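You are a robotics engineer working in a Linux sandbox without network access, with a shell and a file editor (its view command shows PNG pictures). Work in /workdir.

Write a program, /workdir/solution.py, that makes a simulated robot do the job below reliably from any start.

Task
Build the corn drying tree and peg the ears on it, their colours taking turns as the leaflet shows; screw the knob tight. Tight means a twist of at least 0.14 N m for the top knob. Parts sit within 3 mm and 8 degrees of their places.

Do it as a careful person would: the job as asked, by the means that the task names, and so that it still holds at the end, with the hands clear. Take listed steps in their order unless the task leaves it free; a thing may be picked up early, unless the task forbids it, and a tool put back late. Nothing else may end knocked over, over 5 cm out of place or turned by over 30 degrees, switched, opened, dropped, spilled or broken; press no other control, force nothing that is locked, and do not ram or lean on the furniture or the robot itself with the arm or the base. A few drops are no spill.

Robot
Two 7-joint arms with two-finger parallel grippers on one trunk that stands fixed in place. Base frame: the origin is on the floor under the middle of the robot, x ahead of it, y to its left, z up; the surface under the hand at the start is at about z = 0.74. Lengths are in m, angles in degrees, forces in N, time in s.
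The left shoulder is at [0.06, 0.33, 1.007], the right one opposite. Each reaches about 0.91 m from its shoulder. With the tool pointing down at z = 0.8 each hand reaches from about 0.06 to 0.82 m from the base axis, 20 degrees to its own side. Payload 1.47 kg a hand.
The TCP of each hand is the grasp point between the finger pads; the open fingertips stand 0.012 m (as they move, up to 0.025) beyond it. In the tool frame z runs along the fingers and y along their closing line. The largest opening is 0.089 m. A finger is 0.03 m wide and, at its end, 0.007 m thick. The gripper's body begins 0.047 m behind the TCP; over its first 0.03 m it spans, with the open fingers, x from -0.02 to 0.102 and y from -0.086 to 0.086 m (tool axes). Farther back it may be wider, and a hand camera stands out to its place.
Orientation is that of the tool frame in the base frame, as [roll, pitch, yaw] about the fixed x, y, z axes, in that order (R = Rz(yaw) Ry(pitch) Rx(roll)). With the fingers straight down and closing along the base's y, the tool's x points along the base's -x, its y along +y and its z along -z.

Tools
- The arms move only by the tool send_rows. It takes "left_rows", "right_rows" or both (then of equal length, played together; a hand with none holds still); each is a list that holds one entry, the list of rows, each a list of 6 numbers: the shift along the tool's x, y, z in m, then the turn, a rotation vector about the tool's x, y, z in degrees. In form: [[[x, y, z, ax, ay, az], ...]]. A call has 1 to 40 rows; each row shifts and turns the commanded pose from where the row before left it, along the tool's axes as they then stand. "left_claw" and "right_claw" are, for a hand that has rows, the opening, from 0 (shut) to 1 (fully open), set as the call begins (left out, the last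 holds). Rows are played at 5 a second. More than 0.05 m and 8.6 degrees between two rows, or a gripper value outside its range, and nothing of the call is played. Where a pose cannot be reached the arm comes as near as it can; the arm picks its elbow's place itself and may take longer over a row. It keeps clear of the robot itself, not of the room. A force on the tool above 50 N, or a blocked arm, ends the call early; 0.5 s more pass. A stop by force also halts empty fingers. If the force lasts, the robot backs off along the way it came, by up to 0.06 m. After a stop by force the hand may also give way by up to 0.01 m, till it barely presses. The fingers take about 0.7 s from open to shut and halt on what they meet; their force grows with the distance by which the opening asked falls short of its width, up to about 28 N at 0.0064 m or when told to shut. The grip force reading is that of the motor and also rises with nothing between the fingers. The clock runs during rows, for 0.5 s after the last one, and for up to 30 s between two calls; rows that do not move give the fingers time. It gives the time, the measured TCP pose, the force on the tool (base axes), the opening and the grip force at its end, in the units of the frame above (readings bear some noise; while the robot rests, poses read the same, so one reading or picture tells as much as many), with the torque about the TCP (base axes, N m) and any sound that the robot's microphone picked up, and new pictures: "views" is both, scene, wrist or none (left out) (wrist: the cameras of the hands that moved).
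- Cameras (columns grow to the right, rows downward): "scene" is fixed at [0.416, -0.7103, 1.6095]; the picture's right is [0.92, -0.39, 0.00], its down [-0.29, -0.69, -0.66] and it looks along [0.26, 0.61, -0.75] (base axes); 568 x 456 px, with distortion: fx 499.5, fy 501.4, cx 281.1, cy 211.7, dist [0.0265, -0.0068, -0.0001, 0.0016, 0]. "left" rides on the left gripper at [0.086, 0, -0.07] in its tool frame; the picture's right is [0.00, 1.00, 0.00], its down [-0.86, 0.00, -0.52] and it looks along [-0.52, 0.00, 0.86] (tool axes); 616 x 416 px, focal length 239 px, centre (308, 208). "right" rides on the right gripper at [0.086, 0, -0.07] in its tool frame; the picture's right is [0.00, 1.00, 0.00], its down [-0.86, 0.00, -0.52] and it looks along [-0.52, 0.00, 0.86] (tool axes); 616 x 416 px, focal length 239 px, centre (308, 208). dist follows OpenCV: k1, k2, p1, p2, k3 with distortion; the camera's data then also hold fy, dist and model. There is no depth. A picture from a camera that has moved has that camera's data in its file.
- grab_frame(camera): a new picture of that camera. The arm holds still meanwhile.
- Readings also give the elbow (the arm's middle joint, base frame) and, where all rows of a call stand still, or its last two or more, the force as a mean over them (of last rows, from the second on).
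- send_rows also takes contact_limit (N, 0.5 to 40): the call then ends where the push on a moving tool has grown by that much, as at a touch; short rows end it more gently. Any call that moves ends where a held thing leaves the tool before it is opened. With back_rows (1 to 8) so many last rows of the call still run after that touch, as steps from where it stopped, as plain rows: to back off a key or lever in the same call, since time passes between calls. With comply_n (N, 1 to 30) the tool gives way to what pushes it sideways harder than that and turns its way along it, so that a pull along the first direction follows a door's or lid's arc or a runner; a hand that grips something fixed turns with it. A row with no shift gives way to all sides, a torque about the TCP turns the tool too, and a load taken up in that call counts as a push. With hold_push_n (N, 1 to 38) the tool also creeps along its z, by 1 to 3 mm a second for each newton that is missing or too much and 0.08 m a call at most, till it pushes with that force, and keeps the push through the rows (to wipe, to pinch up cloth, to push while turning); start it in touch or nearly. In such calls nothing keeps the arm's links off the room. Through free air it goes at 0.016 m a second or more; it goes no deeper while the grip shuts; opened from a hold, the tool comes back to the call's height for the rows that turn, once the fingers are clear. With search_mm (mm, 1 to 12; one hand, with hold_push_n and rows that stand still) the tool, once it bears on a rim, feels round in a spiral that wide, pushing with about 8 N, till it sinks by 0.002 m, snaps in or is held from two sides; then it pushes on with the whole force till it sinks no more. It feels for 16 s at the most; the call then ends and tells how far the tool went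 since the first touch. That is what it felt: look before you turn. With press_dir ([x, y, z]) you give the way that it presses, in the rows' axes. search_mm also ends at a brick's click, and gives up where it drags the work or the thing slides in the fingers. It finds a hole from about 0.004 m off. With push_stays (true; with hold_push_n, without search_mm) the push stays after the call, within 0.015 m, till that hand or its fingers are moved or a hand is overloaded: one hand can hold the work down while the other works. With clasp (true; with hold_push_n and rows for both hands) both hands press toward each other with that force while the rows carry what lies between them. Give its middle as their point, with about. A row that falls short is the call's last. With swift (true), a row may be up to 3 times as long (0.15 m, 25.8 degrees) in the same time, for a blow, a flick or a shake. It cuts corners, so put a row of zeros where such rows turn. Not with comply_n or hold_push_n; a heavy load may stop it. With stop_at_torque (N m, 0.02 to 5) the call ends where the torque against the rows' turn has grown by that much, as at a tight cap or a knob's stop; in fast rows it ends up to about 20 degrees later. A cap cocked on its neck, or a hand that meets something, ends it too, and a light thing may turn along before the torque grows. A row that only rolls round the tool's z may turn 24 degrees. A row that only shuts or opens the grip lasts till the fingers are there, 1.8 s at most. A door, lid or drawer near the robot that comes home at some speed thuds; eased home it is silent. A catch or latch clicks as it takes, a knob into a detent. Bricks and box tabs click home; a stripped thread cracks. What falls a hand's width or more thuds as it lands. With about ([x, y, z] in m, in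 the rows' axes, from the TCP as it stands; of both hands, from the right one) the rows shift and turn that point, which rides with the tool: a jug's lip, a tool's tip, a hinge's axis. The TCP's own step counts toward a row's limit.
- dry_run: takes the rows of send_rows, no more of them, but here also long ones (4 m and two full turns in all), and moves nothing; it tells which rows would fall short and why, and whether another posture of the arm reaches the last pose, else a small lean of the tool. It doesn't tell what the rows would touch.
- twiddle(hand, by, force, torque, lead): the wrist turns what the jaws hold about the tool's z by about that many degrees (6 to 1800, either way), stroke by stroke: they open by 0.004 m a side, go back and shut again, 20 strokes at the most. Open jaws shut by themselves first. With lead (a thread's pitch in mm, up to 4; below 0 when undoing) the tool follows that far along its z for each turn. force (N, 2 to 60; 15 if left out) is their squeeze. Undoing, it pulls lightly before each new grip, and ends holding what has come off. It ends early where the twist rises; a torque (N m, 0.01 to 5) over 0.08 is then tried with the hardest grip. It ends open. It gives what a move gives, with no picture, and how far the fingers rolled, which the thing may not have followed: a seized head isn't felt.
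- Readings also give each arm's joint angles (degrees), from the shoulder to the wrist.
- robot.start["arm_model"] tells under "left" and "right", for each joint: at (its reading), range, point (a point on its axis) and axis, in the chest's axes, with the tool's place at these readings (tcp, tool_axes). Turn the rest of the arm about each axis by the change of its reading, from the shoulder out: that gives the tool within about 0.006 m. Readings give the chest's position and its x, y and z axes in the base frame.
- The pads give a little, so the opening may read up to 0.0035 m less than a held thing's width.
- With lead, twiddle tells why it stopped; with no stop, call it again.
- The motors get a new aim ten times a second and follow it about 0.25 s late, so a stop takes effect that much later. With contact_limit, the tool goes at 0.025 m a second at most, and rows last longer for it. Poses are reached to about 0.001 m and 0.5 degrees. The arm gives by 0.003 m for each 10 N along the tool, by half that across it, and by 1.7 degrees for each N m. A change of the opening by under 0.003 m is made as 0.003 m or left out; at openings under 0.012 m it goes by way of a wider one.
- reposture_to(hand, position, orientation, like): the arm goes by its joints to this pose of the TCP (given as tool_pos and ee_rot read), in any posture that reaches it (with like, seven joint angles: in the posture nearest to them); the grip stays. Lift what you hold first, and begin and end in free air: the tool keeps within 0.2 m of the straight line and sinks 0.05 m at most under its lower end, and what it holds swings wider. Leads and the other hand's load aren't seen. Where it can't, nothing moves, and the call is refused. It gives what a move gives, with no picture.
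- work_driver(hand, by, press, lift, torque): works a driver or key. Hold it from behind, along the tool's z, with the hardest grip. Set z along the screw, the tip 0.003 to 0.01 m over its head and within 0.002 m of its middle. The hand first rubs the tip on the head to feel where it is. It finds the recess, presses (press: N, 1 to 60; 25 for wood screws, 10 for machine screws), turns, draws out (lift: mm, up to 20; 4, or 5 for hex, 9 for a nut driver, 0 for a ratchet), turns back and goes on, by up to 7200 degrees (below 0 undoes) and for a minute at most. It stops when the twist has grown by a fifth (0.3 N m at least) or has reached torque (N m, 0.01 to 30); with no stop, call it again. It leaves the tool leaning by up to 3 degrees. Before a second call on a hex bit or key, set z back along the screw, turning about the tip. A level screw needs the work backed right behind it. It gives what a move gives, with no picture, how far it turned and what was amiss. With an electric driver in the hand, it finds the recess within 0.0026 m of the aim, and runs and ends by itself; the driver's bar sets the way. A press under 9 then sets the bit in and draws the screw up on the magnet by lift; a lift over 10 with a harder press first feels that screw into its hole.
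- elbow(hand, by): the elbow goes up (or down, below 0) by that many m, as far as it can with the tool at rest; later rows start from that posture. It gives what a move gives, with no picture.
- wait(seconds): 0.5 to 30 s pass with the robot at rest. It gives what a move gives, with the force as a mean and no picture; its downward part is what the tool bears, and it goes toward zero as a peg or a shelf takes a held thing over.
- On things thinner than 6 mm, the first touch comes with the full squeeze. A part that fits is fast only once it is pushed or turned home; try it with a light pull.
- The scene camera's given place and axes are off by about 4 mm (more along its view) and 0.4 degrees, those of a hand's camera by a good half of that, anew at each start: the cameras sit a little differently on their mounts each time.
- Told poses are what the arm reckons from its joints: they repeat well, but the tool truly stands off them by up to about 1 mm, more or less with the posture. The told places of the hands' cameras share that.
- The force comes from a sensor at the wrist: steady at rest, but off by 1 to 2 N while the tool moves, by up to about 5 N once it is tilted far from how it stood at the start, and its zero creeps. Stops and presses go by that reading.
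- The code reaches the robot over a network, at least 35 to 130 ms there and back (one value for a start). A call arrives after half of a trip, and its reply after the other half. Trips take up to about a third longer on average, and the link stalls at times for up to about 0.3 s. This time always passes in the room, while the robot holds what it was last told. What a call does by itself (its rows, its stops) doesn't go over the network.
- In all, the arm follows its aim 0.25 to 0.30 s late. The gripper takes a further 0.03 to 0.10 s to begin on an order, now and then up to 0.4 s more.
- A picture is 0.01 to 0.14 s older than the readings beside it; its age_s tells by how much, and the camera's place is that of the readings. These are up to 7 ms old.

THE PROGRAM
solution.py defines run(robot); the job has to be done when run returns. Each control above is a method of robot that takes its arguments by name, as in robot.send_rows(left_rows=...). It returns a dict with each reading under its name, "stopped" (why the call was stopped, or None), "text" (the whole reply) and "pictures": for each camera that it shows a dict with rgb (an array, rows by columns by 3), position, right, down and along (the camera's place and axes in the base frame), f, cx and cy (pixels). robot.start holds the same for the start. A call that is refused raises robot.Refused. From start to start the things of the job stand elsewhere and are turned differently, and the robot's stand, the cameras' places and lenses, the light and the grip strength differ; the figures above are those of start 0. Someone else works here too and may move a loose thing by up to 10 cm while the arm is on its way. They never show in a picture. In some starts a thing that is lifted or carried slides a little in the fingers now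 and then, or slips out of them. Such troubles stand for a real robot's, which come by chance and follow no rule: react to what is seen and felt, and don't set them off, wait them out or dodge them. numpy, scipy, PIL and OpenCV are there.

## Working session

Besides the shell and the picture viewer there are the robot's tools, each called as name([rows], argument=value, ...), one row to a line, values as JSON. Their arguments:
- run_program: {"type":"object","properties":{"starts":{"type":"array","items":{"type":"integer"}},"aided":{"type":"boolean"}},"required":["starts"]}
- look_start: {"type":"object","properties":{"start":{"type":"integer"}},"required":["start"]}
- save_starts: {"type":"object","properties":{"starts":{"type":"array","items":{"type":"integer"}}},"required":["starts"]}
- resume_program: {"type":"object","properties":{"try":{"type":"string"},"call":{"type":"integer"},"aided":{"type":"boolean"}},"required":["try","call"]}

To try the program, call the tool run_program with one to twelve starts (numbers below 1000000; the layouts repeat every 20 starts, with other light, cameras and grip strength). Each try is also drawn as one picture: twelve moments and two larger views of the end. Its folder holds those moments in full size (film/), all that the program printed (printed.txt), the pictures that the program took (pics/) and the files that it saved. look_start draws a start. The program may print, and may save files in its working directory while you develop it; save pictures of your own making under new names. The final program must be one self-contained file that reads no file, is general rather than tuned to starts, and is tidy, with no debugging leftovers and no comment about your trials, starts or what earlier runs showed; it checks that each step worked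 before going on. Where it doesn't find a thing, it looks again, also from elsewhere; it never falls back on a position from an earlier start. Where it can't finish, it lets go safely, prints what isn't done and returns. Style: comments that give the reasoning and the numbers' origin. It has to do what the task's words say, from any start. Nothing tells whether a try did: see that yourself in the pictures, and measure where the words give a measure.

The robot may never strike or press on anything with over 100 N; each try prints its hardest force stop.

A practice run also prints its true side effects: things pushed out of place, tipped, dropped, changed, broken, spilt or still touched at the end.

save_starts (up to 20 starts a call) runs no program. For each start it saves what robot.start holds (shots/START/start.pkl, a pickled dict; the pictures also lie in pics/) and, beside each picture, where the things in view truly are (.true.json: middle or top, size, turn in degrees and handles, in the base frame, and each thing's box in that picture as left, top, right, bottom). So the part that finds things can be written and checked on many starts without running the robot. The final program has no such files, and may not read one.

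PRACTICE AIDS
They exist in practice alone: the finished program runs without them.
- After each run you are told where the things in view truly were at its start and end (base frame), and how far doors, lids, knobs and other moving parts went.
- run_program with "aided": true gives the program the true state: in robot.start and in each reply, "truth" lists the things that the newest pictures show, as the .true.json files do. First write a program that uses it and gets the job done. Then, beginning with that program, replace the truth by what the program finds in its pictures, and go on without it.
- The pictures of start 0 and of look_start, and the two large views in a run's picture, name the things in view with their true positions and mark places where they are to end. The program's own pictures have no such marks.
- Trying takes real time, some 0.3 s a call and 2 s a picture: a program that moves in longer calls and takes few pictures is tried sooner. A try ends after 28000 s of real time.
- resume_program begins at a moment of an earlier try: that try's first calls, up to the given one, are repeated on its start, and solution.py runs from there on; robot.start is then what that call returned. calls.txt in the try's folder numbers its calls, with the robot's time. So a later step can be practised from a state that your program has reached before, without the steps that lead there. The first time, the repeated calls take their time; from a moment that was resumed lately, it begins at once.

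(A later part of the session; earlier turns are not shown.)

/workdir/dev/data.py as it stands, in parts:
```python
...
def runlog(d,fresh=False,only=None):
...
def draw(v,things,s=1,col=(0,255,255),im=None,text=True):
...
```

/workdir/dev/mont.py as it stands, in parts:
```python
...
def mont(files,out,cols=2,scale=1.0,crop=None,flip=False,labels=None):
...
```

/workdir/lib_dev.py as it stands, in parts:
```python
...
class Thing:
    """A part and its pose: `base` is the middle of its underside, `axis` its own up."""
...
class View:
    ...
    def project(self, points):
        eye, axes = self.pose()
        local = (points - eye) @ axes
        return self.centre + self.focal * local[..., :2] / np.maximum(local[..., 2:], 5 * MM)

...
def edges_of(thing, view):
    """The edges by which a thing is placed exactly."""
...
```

run_program(starts=[0,23,27,29], aided=true)

```text
start 0: the program crashed; ended at 82 s after 22 calls; force stops 0; side effects: tree large spacer is still touched; picture: runs/007_start0/film.png
truly, at the start (base frame, m): drying tree foot middle [0.616, -0.098, 0.827], turned -176.0 degrees; short spacer middle [0.448, -0.064, 0.754], turned -91.0 degrees; large peg wheel middle [0.538, -0.357, 0.758], turned -91.0 degrees; yellow corn ear middle [0.78, 0.364, 0.772], turned 71.0 degrees; red corn ear middle [0.514, 0.212, 0.776], turned -110.0 degrees; yellow corn ear middle [0.781, 0.256, 0.772], turned 32.0 degrees; red corn ear middle [0.444, 0.369, 0.772], turned -14.0 degrees; yellow corn ear middle [0.462, 0.127, 0.776], turned 112.0 degrees; red corn ear middle [0.595, 0.22, 0.776], turned -90.0 degrees; yellow corn ear middle [0.627, 0.386, 0.772], turned 38.0 degrees; red corn ear middle [0.595, 0.154, 0.776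], turned -90.0 degrees; long spacer middle [0.445, -0.177, 0.774], turned -91.0 degrees; small peg wheel middle [0.72, -0.36, 0.758], turned -91.0 degrees; purple corn ear middle [0.784, 0.196, 0.772], turned -3.0 degrees; cream corn ear middle [0.634, 0.295, 0.776], turned 119.0 degrees; purple corn ear middle [0.513, 0.278, 0.776], turned -67.0 degrees
truly, at the end (base frame, m): drying tree foot middle [0.616, -0.098, 0.827], turned -176.0 degrees; short spacer middle [0.651, -0.123, 0.824], turned -6.0 degrees; large peg wheel middle [0.538, -0.357, 0.758], turned -91.0 degrees; yellow corn ear middle [0.78, 0.364, 0.772], turned 71.0 degrees; red corn ear middle [0.514, 0.212, 0.776], turned -110.0 degrees; yellow corn ear middle [0.781, 0.256, 0.772], turned 32.0 degrees; red corn ear middle [0.444, 0.369, 0.772], turned -14.0 degrees; yellow corn ear middle [0.462, 0.127, 0.776], turned 112.0 degrees; red corn ear middle [0.595, 0.22, 0.776], turned -90.0 degrees; yellow corn ear middle [0.627, 0.386, 0.772], turned 38.0 degrees; red corn ear middle [0.595, 0.154, 0.776], turned -90.0 degrees; long spacer middle [0.445, -0.177, 0.774], turned -91.0 degrees; small peg wheel middle [0.72, -0.36, 0.758], turned -91.0 degrees; purple corn ear middle [0.784, 0.196, 0.772], turned -3.0 degrees; cream corn ear middle [0.634, 0.295, 0.776], turned 119.0 degrees; purple corn ear middle [0.513, 0.278, 0.776], turned -67.0 degrees
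Mishap: the short spacer cannot be put in place with this grip
Mishap: the right hand did not get there: it fell short
Mishap: the right hand did not get there: it fell short
Mishap: the right hand did not get there: it fell short
Mishap: the right hand did not get there: it fell short
Mishap: the right hand did not get there: it fell short
real 103 cpu 20 pics 16
Traceback (most recent call last):
  File "solution.py", line 1420, in run
    try: _run0(robot)
         ~~~~~^^^^^^^
  File "solution.py", line 1385, in run
    Job(robot).work()
    ~~~~~~~~~~~~~~~^^
  File "solution.py", line 1378, in work
    self.let_go()
    ~~~~~~~~~~~^^
  File "solution.py", line 1355, in let_go
    self.set_down(arm, spot)
    ~~~~~~~~~~~~~^^^^^^^^^^^
  File "solution.py", line 1244, in set_down
    thing = self.put(arm, lambda: target)
  File "solution.py", line 1227, in put
    pose = self.line_up(arm, target_now)
  File "solution.py", line 1199, in line_up
    self.travel(arm, high, look=True)
    ~~~~~~~~~~~^^^^^^^^^^^^^^^^^^^^^^
  File "solution.py", line 1117, in travel
    self.go(arm, pose, opening, look)
    ~~~~~~~^^^^^^^^^^^^^^^^^^^^^^^^^^
  File "solution.py", line 1122, in go
    arm.move(*way, opening=opening, look=look)
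    ~~~~~~~~^^^^^^^^^^^^^^^^^^^^^^^^^^^^^^^^^^
  File "solution.py", line 759, in move
    raise Trouble(f"the {self.side} hand did not get there: "
<run_path>.Trouble: the right hand did not get there: it fell short

start 23: the program ran to its end; ended at 792 s after 221 calls; force stops 0; side effects: none; picture: runs/007_start23/film.png
truly, at the start (base frame, m): drying tree foot middle [0.502, 0.069, 0.827], turned -70.0 degrees; short spacer middle [0.304, 0.066, 0.754], turned -91.0 degrees; large peg wheel middle [0.388, -0.26, 0.758], turned -90.0 degrees; yellow corn ear middle [0.586, 0.401, 0.776], turned -37.0 degrees; red corn ear middle [0.312, 0.477, 0.772], turned -66.0 degrees; yellow corn ear middle [0.596, 0.459, 0.772], turned 56.0 degrees; red corn ear middle [0.337, 0.396, 0.776], turned 115.0 degrees; yellow corn ear middle [0.315, 0.254, 0.776], turned -90.0 degrees; red corn ear middle [0.445, 0.32, 0.776], turned -90.0 degrees; yellow corn ear middle [0.5, 0.465, 0.772], turned 93.0 degrees; red corn ear middle [0.365, 0.227, 0.776], turned -157.0 degrees; long spacer middle [0.301, -0.047, 0.774], turned -91.0 degrees; small peg wheel middle [0.57, -0.26, 0.758], turned -90.0 degrees; purple corn ear middle [0.554, 0.293, 0.776], turned 121.0 degrees; cream corn ear middle [0.445, 0.386, 0.776], turned -90.0 degrees; purple corn ear middle [0.398, 0.343, 0.776], turned -72.0 degrees
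truly, at the end (base frame, m): drying tree foot middle [0.502, 0.069, 0.827], turned -70.0 degrees; large peg wheel middle [0.502, 0.069, 0.791], turned -72.0 degrees; yellow corn ear middle [0.472, 0.162, 0.817], turned -63.0 degrees; red corn ear middle [0.546, 0.157, 0.817], turned -122.0 degrees; yellow corn ear middle [0.409, 0.039, 0.817], turned -27.0 degrees; red corn ear middle [0.459, -0.018, 0.817], turned 59.0 degrees; yellow corn ear middle [0.533, -0.024, 0.817], turned -116.0 degrees; red corn ear middle [0.589, 0.025, 0.817], turned -25.0 degrees; yellow corn ear middle [0.595, 0.1, 0.817], turned 58.0 degrees; red corn ear middle [0.415, 0.113, 0.817], turned 127.0 degrees; long spacer middle [0.502, 0.069, 0.833], turned -106.0 degrees; small peg wheel middle [0.502, 0.069, 0.877], turned -41.0 degrees; purple corn ear middle [0.459, 0.106, 0.903], turned 56.0 degrees; cream corn ear middle [0.448, 0.05, 0.903], turned -134.0 degrees; purple corn ear middle [0.557, 0.088, 0.903], turned -86.0 degrees; cream corn ear middle [0.513, 0.126, 0.903], turned 134.0 degrees
Mishap: the long spacer is not seen in its seat
Mishap: the fingers did not close on the small wheel
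Done.
real 1317 cpu 91 pics 99

start 27: the program ran to its end; ended at 889 s after 233 calls; force stops 0; side effects: none; picture: runs/007_start27/film.png
truly, at the start (base frame, m): drying tree foot middle [0.562, 0.094, 0.827], turned 175.0 degrees; short spacer middle [0.403, 0.034, 0.754], turned -96.0 degrees; large peg wheel middle [0.488, -0.26, 0.758], turned -90.0 degrees; yellow corn ear middle [0.734, 0.461, 0.772], turned 164.0 degrees; red corn ear middle [0.428, 0.337, 0.776], turned 166.0 degrees; yellow corn ear middle [0.638, 0.337, 0.776], turned 99.0 degrees; red corn ear middle [0.383, 0.457, 0.772], turned -7.0 degrees; yellow corn ear middle [0.415, 0.254, 0.776], turned -90.0 degrees; red corn ear middle [0.545, 0.32, 0.776], turned -90.0 degrees; yellow corn ear middle [0.602, 0.41, 0.776], turned -59.0 degrees; red corn ear middle [0.674, 0.23, 0.776], turned 38.0 degrees; long spacer middle [0.391, -0.079, 0.774], turned -96.0 degrees; small peg wheel middle [0.67, -0.26, 0.758], turned -90.0 degrees; purple corn ear middle [0.687, 0.369, 0.776], turned 88.0 degrees; cream corn ear middle [0.595, 0.49, 0.772], turned -74.0 degrees; purple corn ear middle [0.481, 0.466, 0.772], turned 116.0 degrees
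truly, at the end (base frame, m): drying tree foot middle [0.562, 0.094, 0.827], turned 175.0 degrees; large peg wheel middle [0.562, 0.094, 0.791], turned -140.0 degrees; yellow corn ear middle [0.624, 0.019, 0.817], turned 130.0 degrees; yellow corn ear middle [0.487, 0.032, 0.817], turned 54.0 degrees; red corn ear middle [0.571, 0.191, 0.817], turned -51.0 degrees; red corn ear middle [0.553, -0.003, 0.817], turned -115.0 degrees; yellow corn ear middle [0.638, 0.157, 0.817], turned -83.0 degrees; red corn ear middle [0.66, 0.085, 0.817], turned -37.0 degrees; small peg wheel middle [0.562, 0.094, 0.877], turned -50.0 degrees; purple corn ear middle [0.525, 0.138, 0.903], turned 63.0 degrees; cream corn ear middle [0.582, 0.149, 0.903], turned -149.0 degrees; purple corn ear middle [0.619, 0.104, 0.903], turned 82.0 degrees; cream corn ear middle [0.505, 0.085, 0.903], turned 3.0 degrees; purple corn ear middle [0.542, 0.04, 0.903], turned 134.0 degrees; cream corn ear middle [0.599, 0.05, 0.903], turned -155.0 degrees; brass collar middle [0.562, 0.094, 0.894], turned -80.0 degrees
Mishap: the long spacer is not seen in its seat
Mishap: no long spacer is to be seen
Mishap: the washer is not seen in its seat
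Done.
real 1411 cpu 119 pics 116

start 29: the program ran to its end; ended at 769 s after 235 calls; force stops 0; side effects: none; picture: runs/007_start29/film.png
truly, at the start (base frame, m): drying tree foot middle [0.682, -0.176, 0.827], turned -150.0 degrees; short spacer middle [0.438, -0.109, 0.754], turned -86.0 degrees; large peg wheel middle [0.537, -0.471, 0.758], turned -94.0 degrees; yellow corn ear middle [0.725, 0.186, 0.776], turned -90.0 degrees; red corn ear middle [0.45, 0.194, 0.776], turned -11.0 degrees; yellow corn ear middle [0.732, 0.067, 0.776], turned -20.0 degrees; red corn ear middle [0.475, 0.275, 0.772], turned 24.0 degrees; yellow corn ear middle [0.465, 0.054, 0.776], turned -90.0 degrees; red corn ear middle [0.599, 0.094, 0.776], turned -32.0 degrees; yellow corn ear middle [0.589, 0.258, 0.772], turned 40.0 degrees; red corn ear middle [0.609, 0.036, 0.776], turned 64.0 degrees; long spacer middle [0.446, -0.222, 0.774], turned -86.0 degrees; small peg wheel middle [0.719, -0.485, 0.758], turned -94.0 degrees; purple corn ear middle [0.784, 0.173, 0.772], turned -122.0 degrees; cream corn ear middle [0.611, 0.155, 0.776], turned 104.0 degrees; purple corn ear middle [0.47, 0.154, 0.776], turned -129.0 degrees
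truly, at the end (base frame, m): drying tree foot middle [0.6, -0.124, 0.827], turned -152.0 degrees; large peg wheel middle [0.6, -0.124, 0.791], turned -65.0 degrees; yellow corn ear middle [0.557, -0.035, 0.817], turned -115.0 degrees; red corn ear middle [0.508, -0.091, 0.817], turned -22.0 degrees; yellow corn ear middle [0.642, -0.212, 0.817], turned -65.0 degrees; yellow corn ear middle [0.689, -0.082, 0.817], turned -104.0 degrees; red corn ear middle [0.567, -0.216, 0.817], turned -21.0 degrees; yellow corn ear middle [0.512, -0.166, 0.817], turned -36.0 degrees; red corn ear middle [0.691, -0.157, 0.817], turned 24.0 degrees; long spacer middle [0.599, -0.124, 0.833], turned -91.0 degrees; small peg wheel middle [0.6, -0.124, 0.877], turned -65.0 degrees; purple corn ear middle [0.784, 0.173, 0.772], turned -122.0 degrees; cream corn ear middle [0.611, 0.155, 0.776], turned 104.0 degrees; purple corn ear middle [0.47, 0.154, 0.776], turned -129.0 degrees; cream corn ear middle [0.539, 0.136, 0.776], turned 137.0 degrees; purple corn ear middle [0.514, 0.062, 0.776], turned -15.0 degrees
Mishap: the right hand did not get there: it fell short
Mishap: the right hand did not get there: it fell short
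Mishap: the long spacer is not seen in its seat
Mishap: no long spacer is to be seen
Mishap: the washer is not seen in its seat
Mishap: no washer can be taken
Mishap: no washer can be taken
Mishap: no washer can be taken
Mishap: no washer can be taken
Mishap: no washer can be taken
Not done: [('washer', None), ('knob', None), ('small wheel', 0), ('small wheel', 2), ('small wheel', 4), ('small wheel', 1), ('small wheel', 3), ('small wheel', 5)]
real 887 cpu 152 pics 132
```

View /workdir/runs/007_start23/film.png

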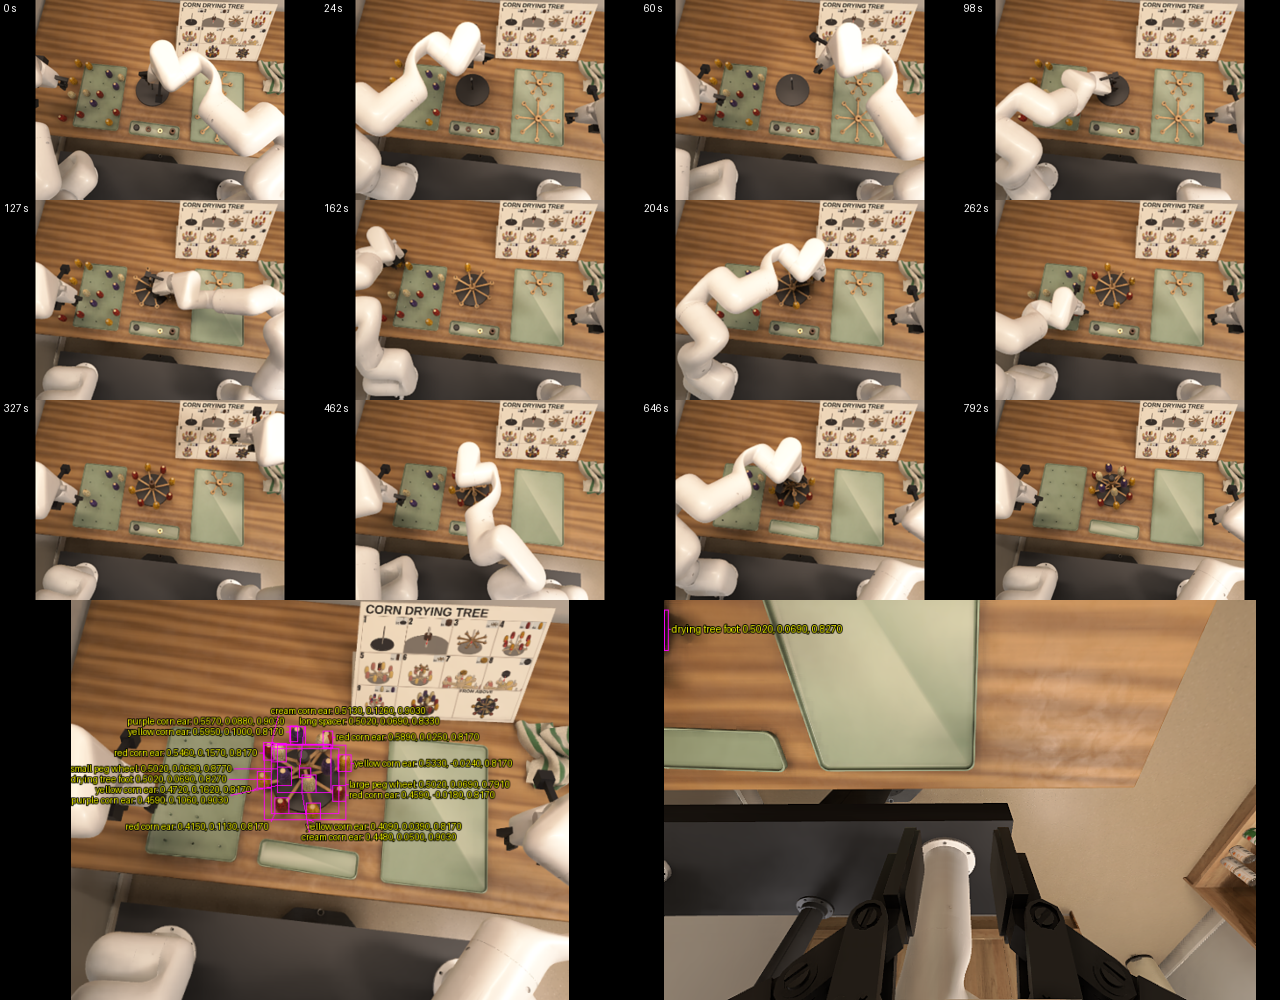

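```bash
cd /workdir
grep -v "fit place_exactly" runs/007_start0/trace.txt | cut -c1-260 | head -40
```

```text
0.0 l __init__/__init__ [ 429.3  173.2 1054.4] h-180 t0 w88.8 F[0. 0. 0.] Tz0.0 q[40, -16, -14, 118, -4, 77, -153] PIC0 
0.0 r __init__/__init__ [ 365.4 -140.1 1076.5] h180 t0 w88.8 F[0. 0. 0.] Tz0.0 q[60, -25, -22, 121, -10, 82, -139] PIC1 
6.5 l travel/rest/go/move [ 340.1  360.1 1030.7] h-0 t0 w88.8 F[0.2 0.  0. ] Tz0.0 q[-6, -39, -1, 140, 0, 79, -6]  
12.7 r look_around/travel/go/move [ 540.1  -69.9 1029.5] h-0 t10 w88.8 F[ 0.1 -0.2  0.1] Tz0.01 q[45, 7, -15, 101, -4, 64, 31] PIC2 
15.6 r look_around/travel/go/move [ 660.2 -300.3 1030. ] h0 t20 w88.8 F[-0.1  0.   0. ] Tz0.0 q[31, 10, -30, 102, 6, 49, -1] PIC3 
18.4 r look_around/travel/go/move [ 399.9 -279.9 1029.8] h0 t5 w88.8 F[ 0.  -0.2  0. ] Tz0.0 q[33, -32, -19, 136, -12, 71, 20] PIC4 
20.5 r travel/rest/go/move [ 339.6 -360.2 1030.3] h0 t0 w88.8 F[0.  0.1 0.1] Tz0.0 q[28, -44, -24, 140, -17, 82, 12]  
23.7 l look_around/travel/go/move [ 541.    69.2 1029.6] h0 t10 w88.8 F[ 0.3  0.2 -0.1] Tz0.01 q[6, 7, 26, 101, -9, 64, 35] PIC5 
26.6 l look_around/travel/go/move [ 660.9  300.8 1030.6] h0 t20 w88.8 F[0.2 0.1 0. ] Tz0.01 q[-10, 10, 14, 102, -5, 49, 6] PIC6 
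29.5 l look_around/travel/go/move [ 400.1  279.9 1029.8] h-0 t5 w88.8 F[0.2 0.1 0. ] Tz0.0 q[-8, -32, 13, 136, 7, 70, 2] PIC7 
      fit track foot [617.  -98.7 740. ] d[-0.5  1.3  0. ] ax[0. 0.] yaw0.0 s0.73 n6
49.1 l travel/rest/go/move [ 339.8  359.8 1030.1] h-0 t-0 w88.8 F[0. 0. 0.] Tz0.0 q[-11, -40, 4, 141, 2, 79, -8]  
52.8 r pick/travel/go/move [448.7 -63.7 848.7] h-15 t40 w38.9 F[ 0.   0.1 -0.2] Tz0.0 q[15, 6, 29, 139, -74, 38, 121] PIC8 
56.8 r insist/do/pick/feel [448.  -64.9 777.5] h-15 t40 w38.9 F[ 0.1 -0.1 -0.4] Tz0.02 q[18, 19, 26, 136, -90, 41, 136]  
58.1 r insist/do/pick/set_opening [447.9 -64.7 777.7] h-15 t40 w25.1 F[ 0.3  0.  -0.2] Tz0.0 q[18, 19, 26, 136, -90, 41, 136]  
62.2 r line_up/travel/go/move [617.6 -98.  976.5] h70 t40 w24.8 F[-0.8  0.4  1. ] Tz-0.09 q[-55, 49, 83, 112, -28, 36, -38] PIC9 
      fit exactly short spacer [ 616.6 -100.6  942.5] d[-0.8 -2.2 -0.3] ax[-0.6  2.2] yaw85.3 s0.59 n1
      fit exactly short spacer [ 615.2 -103.9  940.9] d[-0.5 -0.7 -0.9] ax[2.3 6. ] yaw85.4 s0.96 n1
      fit track foot [615.5 -98.2 740. ] d[-1.6  0.5  0. ] ax[0. 0.] yaw0.0 s0.94 n1
## Mishap: the short spacer cannot be put in place with this grip
65.2 r line_up/travel/go/move [ 650.9 -121.9  851. ] h70 t46 w24.8 F[-0.9  0.4  1.3] Tz-0.11 q[-50, 64, 69, 111, -33, 22, -48] PIC10 
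      fit exactly short spacer [ 649.9 -124.1  814.4] d[ 0.1 -0.1 -0.5] ax[ 0.1 -0.1] yaw85.5 s0.92 n1
67.1 r set_down/put/lower/move [ 651.7 -121.8  788.2] h70 t46 w24.8 F[-2.6 -0.7  9. ] Tz-0.1 q[-46, 69, 63, 110, -36, 17, -51]  
## Mishap: the right hand did not get there: it fell short
69.4 r line_up/travel/go/move [ 650.4 -123.3  846.9] h70 t46 w24.8 F[-0.7  0.3  1.2] Tz-0.09 q[-50, 64, 69, 111, -34, 22, -48] PIC11 
## Mishap: the right hand did not get there: it fell short
71.5 r line_up/travel/go/move [ 650.7 -122.4  851.6] h70 t46 w24.8 F[-0.7  0.5  1.1] Tz-0.1 q[-50, 63, 69, 111, -33, 22, -48] PIC12 
      fit exactly short spacer [ 649.7 -124.7  815.6] d[-0.   0.1  0.6] ax[0.4 0.1] yaw85.4 s0.89 n1
73.4 r set_down/put/lower/move [ 651.3 -122.4  788.1] h70 t46 w24.8 F[-2.7 -0.9  9. ] Tz-0.09 q[-46, 69, 63, 110, -37, 17, -50]  
## Mishap: the right hand did not get there: it fell short
75.7 r line_up/travel/go/move [ 650.4 -123.3  846.5] h70 t46 w24.8 F[-0.7  0.5  1.2] Tz-0.09 q[-50, 64, 68, 111, -33, 22, -48] PIC13 
## Mishap: the right hand did not get there: it fell short
77.8 r line_up/travel/go/move [ 650.7 -122.6  850. ] h70 t46 w24.8 F[-0.7  0.4  1.2] Tz-0.09 q[-50, 64, 69, 111, -34, 22, -48] PIC14 
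      fit exactly short spacer [ 649.7 -124.6  814.4] d[-0.1  0.1  0.4] ax[ 0.4 -0.3] yaw85.4 s0.93 n1
79.7 r set_down/put/lower/move [ 651.1 -122.7  787.6] h70 t46 w25.1 F[-3.5 -1.5 10.5] Tz-0.04 q[-47, 70, 63, 110, -36, 17, -50]  
## Mishap: the right hand did not get there: it fell short
82.0 r line_up/travel/go/move [ 650.8 -122.8  845. ] h70 t46 w25.1 F[-0.3  0.3  0.9] Tz-0.04 q[-50, 65, 69, 111, -35, 22, -47] PIC15 
## real 103 cpu 20 pics 16
```

```bash
cd /workdir && cat > dev/show.py <<'EOF'
# show.py out cols scale R  run:idx[,idx..] ...   (R=0 full picture; else crop radius round the fit chosen by idx.k)
from data import *
out,cols,s,R=sys.argv[1],int(sys.argv[2]),float(sys.argv[3]),int(sys.argv[4]);ims=[];lab=[]
for a in sys.argv[5:]:
    d,ix=a.split(':');ix=[(int(i.split('.')[0]),int(i.split('.')[1]) if '.' in i else None) for i in ix.split(',')]
    V=runlog(d.replace('_','_start') if 'start' not in d else d,only=[i for i,_ in ix])
    for i,k in ix:
        v=V[i];F=[Thing(**b) for _,b in v.e['fits']];v.rgb=(255*(v.rgb/255)**0.8).astype(np.uint8)
        im=draw(v,F if k is None else [F[k]],s,text=not R)
        if k is not None: im=draw(v,[edges_of(Thing(**v.e['fits'][k][0]),v)[::3]],s,(255,0,255),im)
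        if R:
            c=((v.project(F[k or 0].middle) if F else np.array([308,290]))*s).astype(int);r=int(R*s);im=np.pad(im,((900,900),(900,900),(0,0)))[c[1]+900-r:c[1]+900+r,c[0]+900-r:c[0]+900+r]
        ims.append(im);lab.append(f'{d}:{i} {v.e["who"][:14]}'+(f' {F[k].score:.2f}' if k is not None else ''))
mont(ims,f'/workdir/v/{out}.png',cols,1,labels=lab)
EOF
cat > dev/tr.sh <<'EOF'
#!/bin/sh
# compact trace: tr.sh run from to
d=$(ls -d /workdir/runs/$(echo $1 | sed 's/_/_start/')); awk -v a=${2:-0} -v b=${3:-99999} '/^[0-9]/{t=$1} t>=a&&t<=b' $d/trace.txt | grep -v "place_exactly.* n[2-9]" | sed -e 's#/travel/go/move##; s#insist/##; s#do/##; s/  */ /g; s/\[ /[/g; s/, /,/g; s/stopped in row \([0-9]*\) (.* hand): the force on the tool changed.*/TOUCH/; s/ Tz[-0-9.]*//' | cut -c1-${4:-170}
EOF
chmod +x dev/tr.sh; dev/tr.sh 007_23 60 190; echo ...; dev/tr.sh 007_23 300 720 | grep -v look_around
```

```text
62.8 r look_around [659.5 -300.2 1030. ] h50 t20 w88.8 F[0.1 -0.7 -0.1] q[13,15,-18,93,23,62,-63] PIC12 
65.6 r look_around [399.7 -279.8 1029.9] h50 t5 w88.8 F[-0.2 -0.2 0.1] q[19,-30,-11,135,-2,71,-39] PIC13 
 fit track foot [502.1 67.6 740. ] d[-0.6 -0.9 0. ] ax[0. 0.] yaw0.0 s0.80 n6
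 fit place_exactly red ear [310.8 476.8 740. ] d[0.8 -0.7 0. ] ax[0. 0.] yaw0.0 s0.98 n1
78.5 r travel/rest/go/move [339.8 -359.4 1030.5] h0 t-0 w88.8 F[-0.1 0.1 0. ] q[2,-40,-6,140,-4,79,-2] 
82.7 l pick [303.5 64.9 848.8] h-95 t40 w38.4 F[-1.3 0.5 1.4] q[50,-16,-15,161,71,32,-122] PIC14 
 fit place_exactly short spacer [302.9 65.8 744. ] d[-0.6 1.7 0. ] ax[0. 0.] yaw0.0 s0.92 n1
86.7 l pick/feel [303.1 65.7 778. ] h-95 t40 w38.4 F[-1. 0.4 1.1] q[51,2,-16,157,93,34,-146] 
87.9 l pick/set_opening [303. 65.8 778.1] h-95 t40 w25.6 F[-1.1 0.2 1.5] q[51,2,-16,157,93,34,-146] 
90.8 l line_up [502.9 67.4 975.8] h-70 t40 w25.6 F[-0.6 0.3 0.7] q[38,-6,-15,132,51,35,-85] PIC15 
 fit exactly short spacer [503.2 67.1 940.9] d[0.5 -0.3 -0.7] ax[0. 1.1] yaw25.1 s0.86 n1
 fit track foot [501.7 68.9 740. ] d[-0.4 1.3 0. ] ax[0. 0.] yaw0.0 s0.98 n1
92.0 l put/lower/move [501.8 68.4 955.4] h-70 t39 w25.6 F[-0.4 0.4 0.8] q[39,-4,-14,133,53,33,-88] 
98.4 l put/lower/feel [501.8 68.8 813.6] h-70 t39 w25.6 F[-0.7 0.3 0. ] q[40,16,-14,132,87,29,-122] 
99.4 l put/set_opening [501.8 69.1 813.7] h-70 t39 w38.4 F[-0.2 0.2 0.3] q[40,16,-14,132,87,29,-122] 
101.8 l withdraw/move [501.9 69. 962.2] h-70 t39 w38.4 F[-0.2 0.4 0.5] q[39,-5,-15,133,52,34,-86] PIC16 
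 fit shows short spacer [501.8 69.3 756.6] d[0.1 0.4 -0.4] ax[1.1 -1.4] yaw0.0 s0.76 n1
105.5 l travel/rest/go/move [339.2 360.2 1030.6] h0 t0 w38.4 F[0. -0.4 0.4] q[-4,-40,-2,141,-1,79,-5] 
109.0 r pick [388.2 -260.8 849. ] h60 t40 w44.9 F[0.1 -1.6 0.6] q[52,-40,-66,171,6,14,-79] PIC17 
 fit place_exactly large wheel [388.4 -260.5 744. ] d[0.4 0.4 0. ] ax[0. 0.] yaw0.3 s0.92 n1
112.8 r pick/feel [388.9 -260.1 782.5] h60 t40 w44.9 F[0.1 -1.3 0.6] q[79,-40,-96,170,8,-2,-90] 
113.8 r pick/set_opening [388.7 -260.1 782.5] h60 t40 w31.6 F[-0.1 -1.7 0.8] q[79,-40,-96,170,8,-2,-90] 
117.9 r line_up [503.6 68.8 981.7] h80 t40 w31.6 F[-0.4 -1.5 -0.3] q[150,-20,-110,119,20,26,-61] PIC18 
 fit exactly large wheel [503.3 68.8 943.4] d[-0. 0.6 0.1] ax[0.4 -0.1] yaw19.9 s0.93 n1
 fit track foot [502.8 66.7 740. ] d[1.1 -2.2 0. ] ax[0. 0.] yaw0.0 s0.71 n1
119.1 r put/lower/move [503.7 66.5 959.5] h80 t40 w31.6 F[0.1 -1.6 -0.4] q[152,-22,-111,121,18,23,-61] 
124.0 r put/lower/feel [503.8 67. 863.8] h80 t40 w31.6 F[-0.9 -0.4 -0.7] q[162,-34,-122,124,14,9,-65] TOUCH
127.1 r put/lower/feel [503.8 67.4 815.2] h80 t40 w31.6 F[-0.6 -1.4 1.2] q[167,-41,-127,124,11,3,-66] TOUCH
128.1 r put/set_opening [504.1 67.1 815. ] h80 t40 w44.9 F[0. -1.6 0.6] q[167,-41,-127,124,11,3,-66] 
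130.5 r withdraw/move [503.4 67.7 962.6] h80 t40 w44.9 F[-0.1 -1.7 0.5] q[151,-22,-110,121,17,22,-60] PIC19 
 fit shows large wheel [503.4 67.3 776.8] d[0.6 0.6 -0.2] ax[0.2 -0.3] yaw19.9 s0.93 n1
135.1 r travel/rest/go/move [339.3 -359.7 1029.9] h-0 t0 w44.9 F[-0.1 0.3 0.2] q[34,-47,-28,140,-20,84,16] 
137.9 l pick [498.3 464.3 845.6] h15 t0 w43.7 F[0.1 0.3 0.3] q[-9,8,-8,129,2,43,-4] PIC20 
 fit place_exactly yellow ear [500.3 464.6 740. ] d[1.3 0.5 0. ] ax[0. 0.] yaw0.0 s0.76 n1
141.8 l pick/feel [500.4 464.7 777.6] h15 t0 w43.7 F[0. -0.2 0.1] q[-9,17,-8,131,4,32,-5] 
143.5 l pick/set_opening [500.4 464.7 777.6] h15 t0 w29.5 F[-0.1 0.1 0.1] q[-9,17,-8,131,4,32,-5] 
147.2 l line_up [594.9 100.3 897. ] h-20 t-0 w29.5 F[-0.2 -0.1 0.1] q[15,26,10,95,-5,60,6] PIC21 
 fit exactly yellow ear [594.6 100.6 858.6] d[-0.2 0.1 -0.9] ax[0. -0.5] yaw-35.1 s0.84 n1
 fit track large wheel [502.5 67.9 777. ] d[-1. 0.6 -0. ] ax[0.2 0. ] yaw20.0 s0.92 n1
149.0 l put/lower/move [593.9 101.1 849.8] h-20 t-0 w29.5 F[-0.4 0.1 0.3] q[15,29,9,98,-6,54,7] 
151.2 l put/lower/feel [594.9 100.6 819. ] h-20 t-0 w29.5 F[-0.2 0.1 0.9] q[16,32,9,99,-6,50,7] TOUCH
152.2 l put/set_opening [594.9 100.6 819. ] h-20 t-0 w43.7 F[-0.3 0. 0.4] q[16,32,9,99,-6,50,7] 
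153.8 l withdraw/move [593.8 101.3 888.4] h-20 t-0 w43.7 F[0. 0.2 0.2] q[15,26,10,96,-5,59,6] PIC22 
 fit track large wheel [501.5 67.7 777.4] d[-1. -0.2 0.4] ax[2.9 1.2] yaw19.5 s0.95 n1
 fit shows yellow ear [594.7 100.6 780.7] d[0.6 0.2 0.6] ax[2.4 1.2] yaw0.0 s0.85 n1
158.1 l pick [595.2 458.4 844.4] h45 t-0 w43.7 F[-0.1 0.1 0.3] q[-5,24,-10,107,5,50,28] PIC23 
 fit place_exactly yellow ear [595.8 458.1 740. ] d[1.2 -0.6 0. ] ax[0. 0.] yaw0.0 s0.91 n1
161.7 l pick/feel [595.6 457.9 776.5] h45 t-0 w43.7 F[-0.2 0.3 0.2] q[-6,31,-9,109,7,41,27] 
162.7 l pick/set_opening [595.9 458.2 777.2] h45 t-0 w30.4 F[-0.1 0.3 1.3] q[-6,31,-9,109,7,41,27] 
166.8 l line_up [410.1 34.8 901.6] h-40 t-1 w30.4 F[0. 0. 0.1] q[22,3,18,124,-1,54,1] PIC24 
 fit exactly yellow ear [409.4 34.9 864.1] d[0. -0.4 -0.2] ax[1.4 -0.6] yaw-85.2 s0.74 n1
 fit exactly yellow ear [409.4 35. 863.9] d[-1.1 0.5 0.6] ax[1.1 -0.4] yaw-85.2 s0.74 n1
 fit track large wheel [501.5 69.2 777.2] d[0.1 1.6 0.2] ax[2.6 1. ] yaw19.5 s0.93 n1
168.9 l put/lower/move [410.7 37.5 854.3] h-40 t-1 w30.4 F[0.2 0.1 -0.4] q[22,8,18,128,-3,46,2] 
171.3 l put/lower/feel [409.8 36.7 818.2] h-40 t-1 w30.4 F[-0.4 -0.6 1.2] q[23,12,17,129,-6,41,4] TOUCH
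172.3 l put/set_opening [409.8 36.8 818.1] h-40 t-1 w43.9 F[-0.1 -0.3 0.3] q[23,12,17,129,-6,41,4] 
173.9 l withdraw/move [409.1 36.2 889.6] h-40 t-1 w43.9 F[0.1 -0.2 0.1] q[22,4,18,126,-2,52,1] PIC25 
 fit track large wheel [502.3 69.4 776.9] d[0.8 0.2 -0.1] ax[0. -0.2] yaw19.0 s0.96 n1
 fit shows yellow ear [410.1 37.4 784.5] d[0.4 -0. -0.3] ax[-0.2 0.6] yaw0.0 s0.78 n1
178.2 l pick [584.7 401.4 845.8] h5 t-0 w43.9 F[0. -0.1 0.1] q[-3,20,-5,113,2,48,-4] PIC26 
 fit place_exactly yellow ear [585.4 401.6 744. ] d[1.1 -0. 0. ] ax[0. 0.] yaw0.0 s0.97 n1
181.9 l pick/feel [586.1 401.6 782.8] h5 t0 w43.9 F[0.4 -0.1 -0.1] q[-4,27,-4,114,3,39,-5] 
182.9 l pick/set_opening [585.8 401.6 782.4] h5 t-0 w30.4 F[0.4 -0.3 0. ] q[-4,27,-4,114,3,39,-5] 
186.0 l line_up [471.2 161.4 899.1] h-20 t0 w30.4 F[-0.1 -0.1 -0.4] q[13,0,10,129,0,51,3] PIC27 
 fit exactly yellow ear [470.9 161.5 860.6] d[0.1 0.1 -0.2] ax[0.5 -0.1] yaw-24.4 s0.90 n1
 fit track large wheel [502.9 69. 777.1] d[0.5 -0.4 0.1] ax[-0.2 0.1] yaw19.1 s0.91 n1
187.8 l put/lower/move [470.3 161. 851. ] h-20 t1 w30.4 F[-0.1 0.2 -0.2] q[13,4,10,133,-1,42,3] 
190.0 l put/lower/feel [470.7 161.4 819.4] h-20 t1 w30.4 F[-0.1 0.2 0.7] q[13,8,9,134,-2,37,4] TOUCH
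...
300.9 r pick [300.5 -49.1 857.6] h95 t40 w38.9 F[-0.4 -1.9 0.7] q[102,-44,-81,166,-25,11,-51] PIC44 
 fit place_exactly long spacer [301.3 -47.9 744. ] d[1.2 0.8 0. ] ax[0. 0.] yaw0.0 s0.81 n1
304.5 r pick/feel [301.7 -48.4 794.4] h95 t40 w38.9 F[-0.7 -1.7 0.8] q[123,-40,-105,165,-25,-3,-58] 
305.5 r pick/set_opening [301.6 -48.4 794.4] h95 t40 w25.6 F[-0.8 -1.7 0.9] q[123,-40,-105,165,-25,-3,-58] 
308.6 r line_up [501.3 69.2 992.5] h80 t40 w25.6 F[-0.6 -1.7 0.2] q[141,-34,-97,119,-13,26,-37] PIC45 
 fit exactly long spacer [501.4 69.8 941.8] d[-0. 0.1 -0.3] ax[0.2 -0.2] yaw-14.8 s0.90 n1
 fit track large wheel [502.4 68.5 776.6] d[1. -0.4 -0.4] ax[-0.1 0. ] yaw18.7 s0.90 n1
310.1 r put/lower/move [502.3 68.7 970.6] h80 t40 w25.6 F[-0.4 -1.6 0.2] q[143,-35,-100,120,-14,24,-37] 
311.5 r put/lower/feel [502.7 68.7 961.6] h80 t40 w25.6 F[-0.3 -1.8 0.2] q[144,-36,-101,121,-15,22,-37] TOUCH
316.8 r put/lower/feel [502.6 68. 852.9] h80 t40 w25.6 F[0.4 -2. 1.2] q[156,-43,-119,124,-22,8,-38] TOUCH
317.8 r put/set_opening [502.3 68.2 852.7] h80 t40 w38.4 F[-0.3 -1.8 0.7] q[156,-43,-119,124,-22,8,-38] 
319.8 r withdraw/move [502.5 68.1 963.3] h80 t40 w38.4 F[-0.3 -1.8 0.7] q[143,-36,-101,121,-16,23,-36] PIC46 
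 fit shows long spacer [504.3 68.5 802.9] d[2. -0.1 -0.1] ax[-0.8 0.3] yaw18.7 s0.61 n1
## Mishap: the long spacer is not seen in its seat
331.7 r travel/rest/go/move [339.4 -359.4 1030.7] h-0 t0 w88.8 F[-0.1 0. -0.2] q[139,45,-155,140,18,83,-25] 
 fit track large wheel [502.4 68.8 776.5] d[0. 0.2 -0.5] ax[-0. 0.] yaw18.6 s0.83 n6
365.5 l travel/rest/go/move [340.2 359.6 1030.4] h-0 t0 w88.3 F[0.2 -0.4 -0.3] q[-10,-40,3,140,2,79,-8] 
 fit track large wheel [502.2 68. 776.4] d[-0.2 -0.7 -0.6] ax[0.1 0. ] yaw18.6 s0.85 n6
 fit shows long spacer [501.8 67.5 803. ] d[-0.4 -0.5 0. ] ax[0.6 -0.1] yaw18.6 s0.81 n6
389.6 r pick [569.3 -260.8 844.7] h15 t-0 w44.9 F[-0.5 0.2 0.2] q[65,35,-65,114,39,56,-34] PIC59 
 fit place_exactly small wheel [570.6 -260.6 744. ] d[0.9 -0.1 0. ] ax[0. 0.] yaw30.2 s0.93 n1
393.5 r pick/feel [570.9 -261. 778.7] h15 t-0 w44.9 F[-0.5 0. -0.2] q[60,42,-56,115,46,50,-38] 
394.7 r pick/set_opening [570.5 -260.1 778.8] h15 t-0 w6.0 F[-0.4 -0.2 -0.3] q[60,42,-56,115,46,50,-38] 
395.9 r pick/set_opening [570.6 -260.6 778.8] h15 t-0 w44.9 F[-0.2 -0.1 -0.4] q[60,42,-56,115,46,50,-38] 
## Mishap: the fingers did not close on the small wheel
406.6 r travel/rest/go/move [339.9 -359.8 1029.8] h0 t-0 w88.8 F[-0.4 0. -0.1] q[126,50,-147,139,24,86,-33] 
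 fit track large wheel [502.2 68.9 776.5] d[0. 0.8 -0.5] ax[0. -0.1] yaw18.6 s0.86 n6
 fit place_exactly knob [97.4 -410.9 755.9] d[-0.7 3.3 -0.7] ax[-14.8 55.3] yaw0.0 s0.24 n1
430.7 l travel/rest/go/move [339.7 359.2 1030.3] h0 t-0 w88.3 F[0.2 -0.5 0.1] q[-32,-42,19,140,13,81,-20] 
 fit track large wheel [502. 68. 776.4] d[-0.2 -0.8 -0.6] ax[0.1 0.1] yaw18.6 s0.79 n6
 fit shows small wheel [500.9 67.7 862.5] d[-1.1 -0.3 -0.5] ax[-1. -0.9] yaw11.5 s0.26 n4
448.9 r pick [526.3 -294.7 844.3] h-7 t-0 w44.9 F[-0.5 -0.2 -0.1] q[78,44,-82,123,51,62,-24] PIC72 
 fit place_exactly small wheel [527.3 -294.5 744. ] d[1. -0.1 0. ] ax[0. 0.] yaw37.4 s0.95 n1
452.6 r pick/feel [527. -295. 778.8] h-8 t-0 w44.9 F[-0.2 -0.5 -0.1] q[72,49,-72,124,60,56,-28] 
453.6 r pick/set_opening [527. -294.9 778.7] h-8 t-0 w30.7 F[0. -0.5 -0.2] q[72,49,-72,124,60,56,-28] 
457.7 r line_up [501.6 68.2 977.4] h33 t0 w30.7 F[-0.5 -0.1 -1. ] q[89,46,-74,80,44,85,-16] PIC73 
 fit exactly small wheel [501.5 68.4 942.5] d[-0.3 -0.1 -0.1] ax[0.4 -0.5] yaw78.5 s0.84 n1
 fit track large wheel [503. 68.3 776.5] d[0.9 0.3 -0.5] ax[0. 0.3] yaw18.5 s0.79 n1
459.1 r put/lower/move [502.6 68.1 955.7] h33 t0 w30.7 F[-0.5 -0.4 -0.5] q[89,47,-72,83,45,82,-17] 
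462.4 r put/lower/feel [503.2 67.9 897.9] h33 t-0 w30.7 F[-0.4 -0.8 0.8] q[90,51,-70,88,48,76,-19] TOUCH
463.4 r put/set_opening [502.9 68.2 897.8] h33 t-0 w45.1 F[-0.7 -0.2 0.2] q[90,51,-70,88,48,76,-19] 
465.0 r withdraw/move [502.4 67.7 959.4] h33 t0 w45.1 F[-0.5 -0.3 0.1] q[89,46,-71,83,44,82,-16] PIC74 
 fit shows small wheel [503.2 67.9 863.3] d[0.2 -0.4 0.3] ax[0.2 -0.3] yaw18.4 s0.87 n1
468.3 r pick [301.3 8.6 844.4] h55 t0 w36.4 F[-0.4 0. 0.1] q[142,36,-90,135,46,55,-34] PIC75 
 fit place_exactly washer [302.9 9.1 744. ] d[1.3 0.5 0. ] ax[0. 0.] yaw0.0 s0.86 n1
472.3 r pick/feel [303.4 9.5 769.5] h55 t0 w36.4 F[-0.7 -0.1 0.3] q[128,39,-71,136,56,46,-40] 
473.4 r pick/set_opening [303.4 9.6 769.6] h55 t0 w24.0 F[-0.7 0. 0.6] q[128,39,-71,136,56,46,-40] 
476.6 r line_up [503.5 68.7 967.2] h40 t0 w24.0 F[-0.8 -0.2 -0.2] q[88,45,-71,82,43,83,-22] PIC76 
 fit exactly washer [502.4 67.8 940.7] d[-0.6 -0.4 -0.9] ax[-0.8 -0.4] yaw-15.0 s0.90 n1
 fit track small wheel [502.8 68.1 863.2] d[-0.4 0.2 0.2] ax[-0.1 -0.4] yaw18.4 s0.86 n1
478.0 r put/lower/move [504.5 69.2 947.3] h40 t-1 w24.0 F[-0.6 -0.4 -0.1] q[87,47,-69,82,43,82,-22] 
479.9 r put/lower/feel [504.8 69. 922.8] h40 t-1 w24.0 F[-0.6 -0.5 -0.1] q[87,48,-68,84,44,78,-23] TOUCH
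481.2 r put/lower/feel [504.7 69. 915. ] h40 t-1 w24.0 F[-0.7 -0.9 0.8] q[87,48,-67,85,44,77,-23] TOUCH
482.2 r put/set_opening [504.5 69.3 914.9] h40 t-1 w36.0 F[-0.4 -0.1 0.5] q[87,48,-67,85,44,77,-23] 
483.6 r withdraw/move [505.4 69.6 959.2] h40 t-1 w36.0 F[-0.9 -0.6 0.2] q[86,45,-68,80,41,82,-21] PIC77 
 fit shows washer [503.2 67.7 889. ] d[0.4 -0.4 0. ] ax[0.3 1.3] yaw18.5 s0.82 n1
487.6 r travel/rest/go/move [340.3 -360. 1029.3] h-0 t-0 w36.0 F[-0.6 -0.1 0.1] q[126,49,-147,139,24,86,-33] 
490.8 l pick [304.9 120.8 844.5] h-65 t-0 w42.0 F[0.3 -0.5 0.1] q[-3,-23,46,155,23,44,-42] PIC78 
 fit place_exactly knob [304.6 123.2 744. ] d[-0.1 2. 0. ] ax[0. 0.] yaw0.0 s0.91 n1
495.1 l pick/feel [304.3 123. 774.9] h-65 t0 w42.0 F[0. -0.4 0.7] q[-11,-6,53,159,11,24,-33] TOUCH
496.3 l pick/set_opening [304.7 122.7 775.7] h-65 t0 w30.0 F[-0.8 -1.2 3.2] q[-10,-6,53,159,12,25,-33] 
499.5 l line_up [503.8 68.3 972.7] h-30 t0 w30.0 F[-0.1 -0.3 -0.2] q[-14,12,48,106,-10,66,8] PIC79 
 fit exactly knob [504.6 68.3 941. ] d[1. -0.4 -0.1] ax[-0.1 -0.5] yaw34.9 s0.92 n1
 fit track small wheel [501.6 69.4 863.2] d[-1.2 1.3 0.2] ax[0.1 -0.1] yaw18.8 s0.88 n1
500.9 l put/lower/move [501. 70.1 952.2] h-30 t0 w30.0 F[0.3 -0.1 0. ] q[-14,12,48,109,-11,63,8] 
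502.4 l put/lower/feel [501.1 69.1 938.8] h-30 t0 w30.0 F[-0.4 -0.5 0.5] q[-13,14,47,110,-11,61,9] TOUCH
503.4 l put/set_opening [500.9 70.3 938.9] h-30 t0 w41.5 F[-0.1 -0.7 0.2] q[-13,13,47,110,-11,61,9] 
504.4 l tighten/move [501. 70.3 938.9] h-30 t0 w41.5 F[0.1 -0.7 0.2] q[-13,13,47,110,-11,61,9] 
545.3 l tighten/command [501.4 68.7 936.3] h-207 t0 w44.9 F[0.4 -0.5 0.1] q[-13,15,48,110,-13,62,-167] fingers rolled: 720.0 | strokes: 5
596.1 l tighten/command [501.8 68.5 934.4] h-208 t-0 w44.4 F[0.2 -0.5 0.2] q[-20,17,55,110,-16,61,-165] fingers rolled: 720.0 | strokes: 5
646.3 l tighten/command [501.2 68.8 932.1] h-202 t0 w44.4 F[0.4 -0.6 0.3] q[-5,13,38,110,-10,61,-164] fingers rolled: 720.0 | strokes: 5
666.4 l tighten/command [501.1 69.1 932.2] h-35 t0 w44.4 F[0.2 -0.5 -0.3] q[11,10,21,111,-5,59,0] fingers rolled: 1.0 | strokes: 2 | stopped: the twist at the wrist rose 
667.8 l withdraw/move [501.3 69.3 976.1] h-35 t0 w44.4 F[0.2 -0.6 -0.1] q[10,8,22,106,-4,66,-2] PIC80 
 fit shows knob [501.9 69.3 899.2] d[0.2 -0.1 0.2] ax[0.1 -0.3] yaw18.5 s0.84 n1
672.5 l pick [396.7 342.2 844.3] h5 t0 w44.4 F[0. -0.6 0.1] q[-6,-14,4,154,2,40,2] PIC81 
 fit place_exactly purple ear [397.3 343.5 744. ] d[0.6 0.8 0. ] ax[0. 0.] yaw0.0 s0.93 n1
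676.0 l pick/feel [397.3 343.2 782.2] h5 t0 w44.4 F[0.2 -0.6 0.2] q[-7,-2,5,156,0,26,2] 
677.0 l pick/set_opening [397.3 343.2 782.2] h5 t0 w29.5 F[0.2 -0.6 0. ] q[-7,-2,5,156,0,26,2] 
680.5 l line_up [556.9 88.2 983.8] h-10 t-0 w29.5 F[0. -0.8 -0.7] q[9,16,19,94,-6,70,20] PIC82 
 fit exactly purple ear [557.5 88.2 945.2] d[0.5 0.1 -0.5] ax[-0.1 -0.1] yaw-14.4 s0.75 n1
 fit exactly purple ear [557.5 88.2 945.2] d[0.5 0.1 -0.5] ax[-0.1 -0.1] yaw-14.4 s0.75 n1
 fit track small wheel [501.8 68.8 863. ] d[0.2 -0.7 0. ] ax[-0.2 0.3] yaw19.0 s0.86 n1
682.5 l put/lower/move [555.6 87.9 936.9] h-10 t0 w29.5 F[0.3 -0.7 -0.5] q[10,18,19,100,-6,63,20] 
684.6 l put/lower/feel [556.4 87.6 907.4] h-10 t0 w29.5 F[0.4 -1. 0.2] q[10,20,18,103,-7,58,21] TOUCH
685.6 l put/set_opening [556.3 87.6 907.3] h-10 t0 w43.7 F[0.1 -1.2 -0.1] q[10,20,18,103,-7,58,21] 
687.2 l withdraw/move [556.3 88. 978.2] h-10 t0 w43.7 F[0.3 -0.6 0. ] q[10,16,19,96,-5,69,20] PIC83 
 fit track small wheel [502. 69. 863.1] d[0.2 0.2 0.1] ax[0.2 0.2] yaw18.8 s0.91 n1
 fit shows purple ear [557.1 87.8 871.6] d[0.1 0.1 0.8] ax[0.1 0.1] yaw-0.0 s0.88 n1
691.5 l pick [552.1 293.3 844.7] h35 t0 w43.7 F[0.3 -1.3 -0.1] q[-1,14,6,121,-2,45,40] PIC84 
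 fit place_exactly purple ear [553.5 293.2 744. ] d[0.9 -0.2 0. ] ax[0. 0.] yaw0.0 s0.96 n1
695.2 l pick/feel [554. 293.2 782.3] h35 t0 w43.7 F[-0.2 -0.6 0.1] q[-1,21,5,123,-3,36,41] 
696.2 l pick/set_opening [554. 293.2 782.5] h35 t0 w30.0 F[-0.2 -0.5 -0.1] q[-1,21,5,123,-3,36,41] 
699.7 l line_up [459.1 106.9 985.1] h-30 t-0 w30.0 F[0.1 -0.7 -0.5] q[10,-3,18,117,1,66,-1] PIC85 
 fit exactly purple ear [458.7 107.4 946.5] d[-0.1 0.2 -0. ] ax[0. -0.2] yaw-64.5 s0.76 n1
 fit exactly purple ear [458.7 107.4 946.5] d[-0.1 0.2 -0. ] ax[0. -0.2] yaw-64.5 s0.76 n1
 fit track small wheel [502.1 69.6 863.1] d[0. 0.5 0.1] ax[-0.2 0.4] yaw18.8 s0.87 n1
701.7 l put/lower/move [458.6 107.2 936.2] h-30 t0 w30.0 F[-0.3 -0.7 -0.5] q[10,-1,19,123,0,57,-1] 
703.8 l put/lower/feel [459.5 107. 907.9] h-30 t0 w30.0 F[0.1 -0.6 1.2] q[11,2,19,126,0,53,0] TOUCH
704.8 l put/set_opening [459.4 107. 908. ] h-30 t0 w43.2 F[0.2 -0.8 0. ] q[11,2,19,126,0,53,0] 
706.4 l withdraw/move [459. 107.7 977.8] h-30 t0 w43.2 F[0. -0.8 -0.3] q[10,-3,18,119,1,64,-2] PIC86 
 fit track small wheel [501.8 69.5 863.1] d[-0.2 -0. 0.1] ax[-0.4 0.6] yaw18.8 s0.85 n1
 fit shows purple ear [459. 107.2 870.8] d[0.8 -0.6 0.4] ax[-0.3 0.6] yaw0.0 s0.93 n1
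710.1 l pick [492.6 249.3 844.7] h5 t0 w43.2 F[0.1 -1.1 -0.4] q[1,5,9,133,-1,42,17] PIC87 
 fit place_exactly purple ear [492.8 249.3 744. ] d[0.1 0.1 0. ] ax[0. 0.] yaw0.0 s0.90 n1
713.6 l pick/feel [492.8 249.4 782.5] h5 t0 w43.2 F[0.1 -0.4 0.2] q[2,13,8,135,-4,32,18] 
715.1 l pick/set_opening [492.5 249.5 782.6] h5 t-0 w30.4 F[0.3 -0.5 0.2] q[2,14,8,135,-4,32,18] 
719.2 l line_up [490. 13.9 986.2] h-70 t1 w30.4 F[0.3 -0.9 -0.3] q[15,12,23,100,-4,68,-31] PIC88 
 fit exactly purple ear [490.7 12.9 947.7] d[0.4 0. 0.1] ax[-0.5 1. ] yaw-74.9 s0.80 n1
 fit exactly purple ear [490.7 12.9 947.7] d[0.4 0. 0.1] ax[-0.5 1. ] yaw-74.9 s0.80 n1
 fit track small wheel [501.2 69.4 862.9] d[-0.7 -0.1 -0.1] ax[0.6 0.4] yaw19.4 s0.86 n1
```

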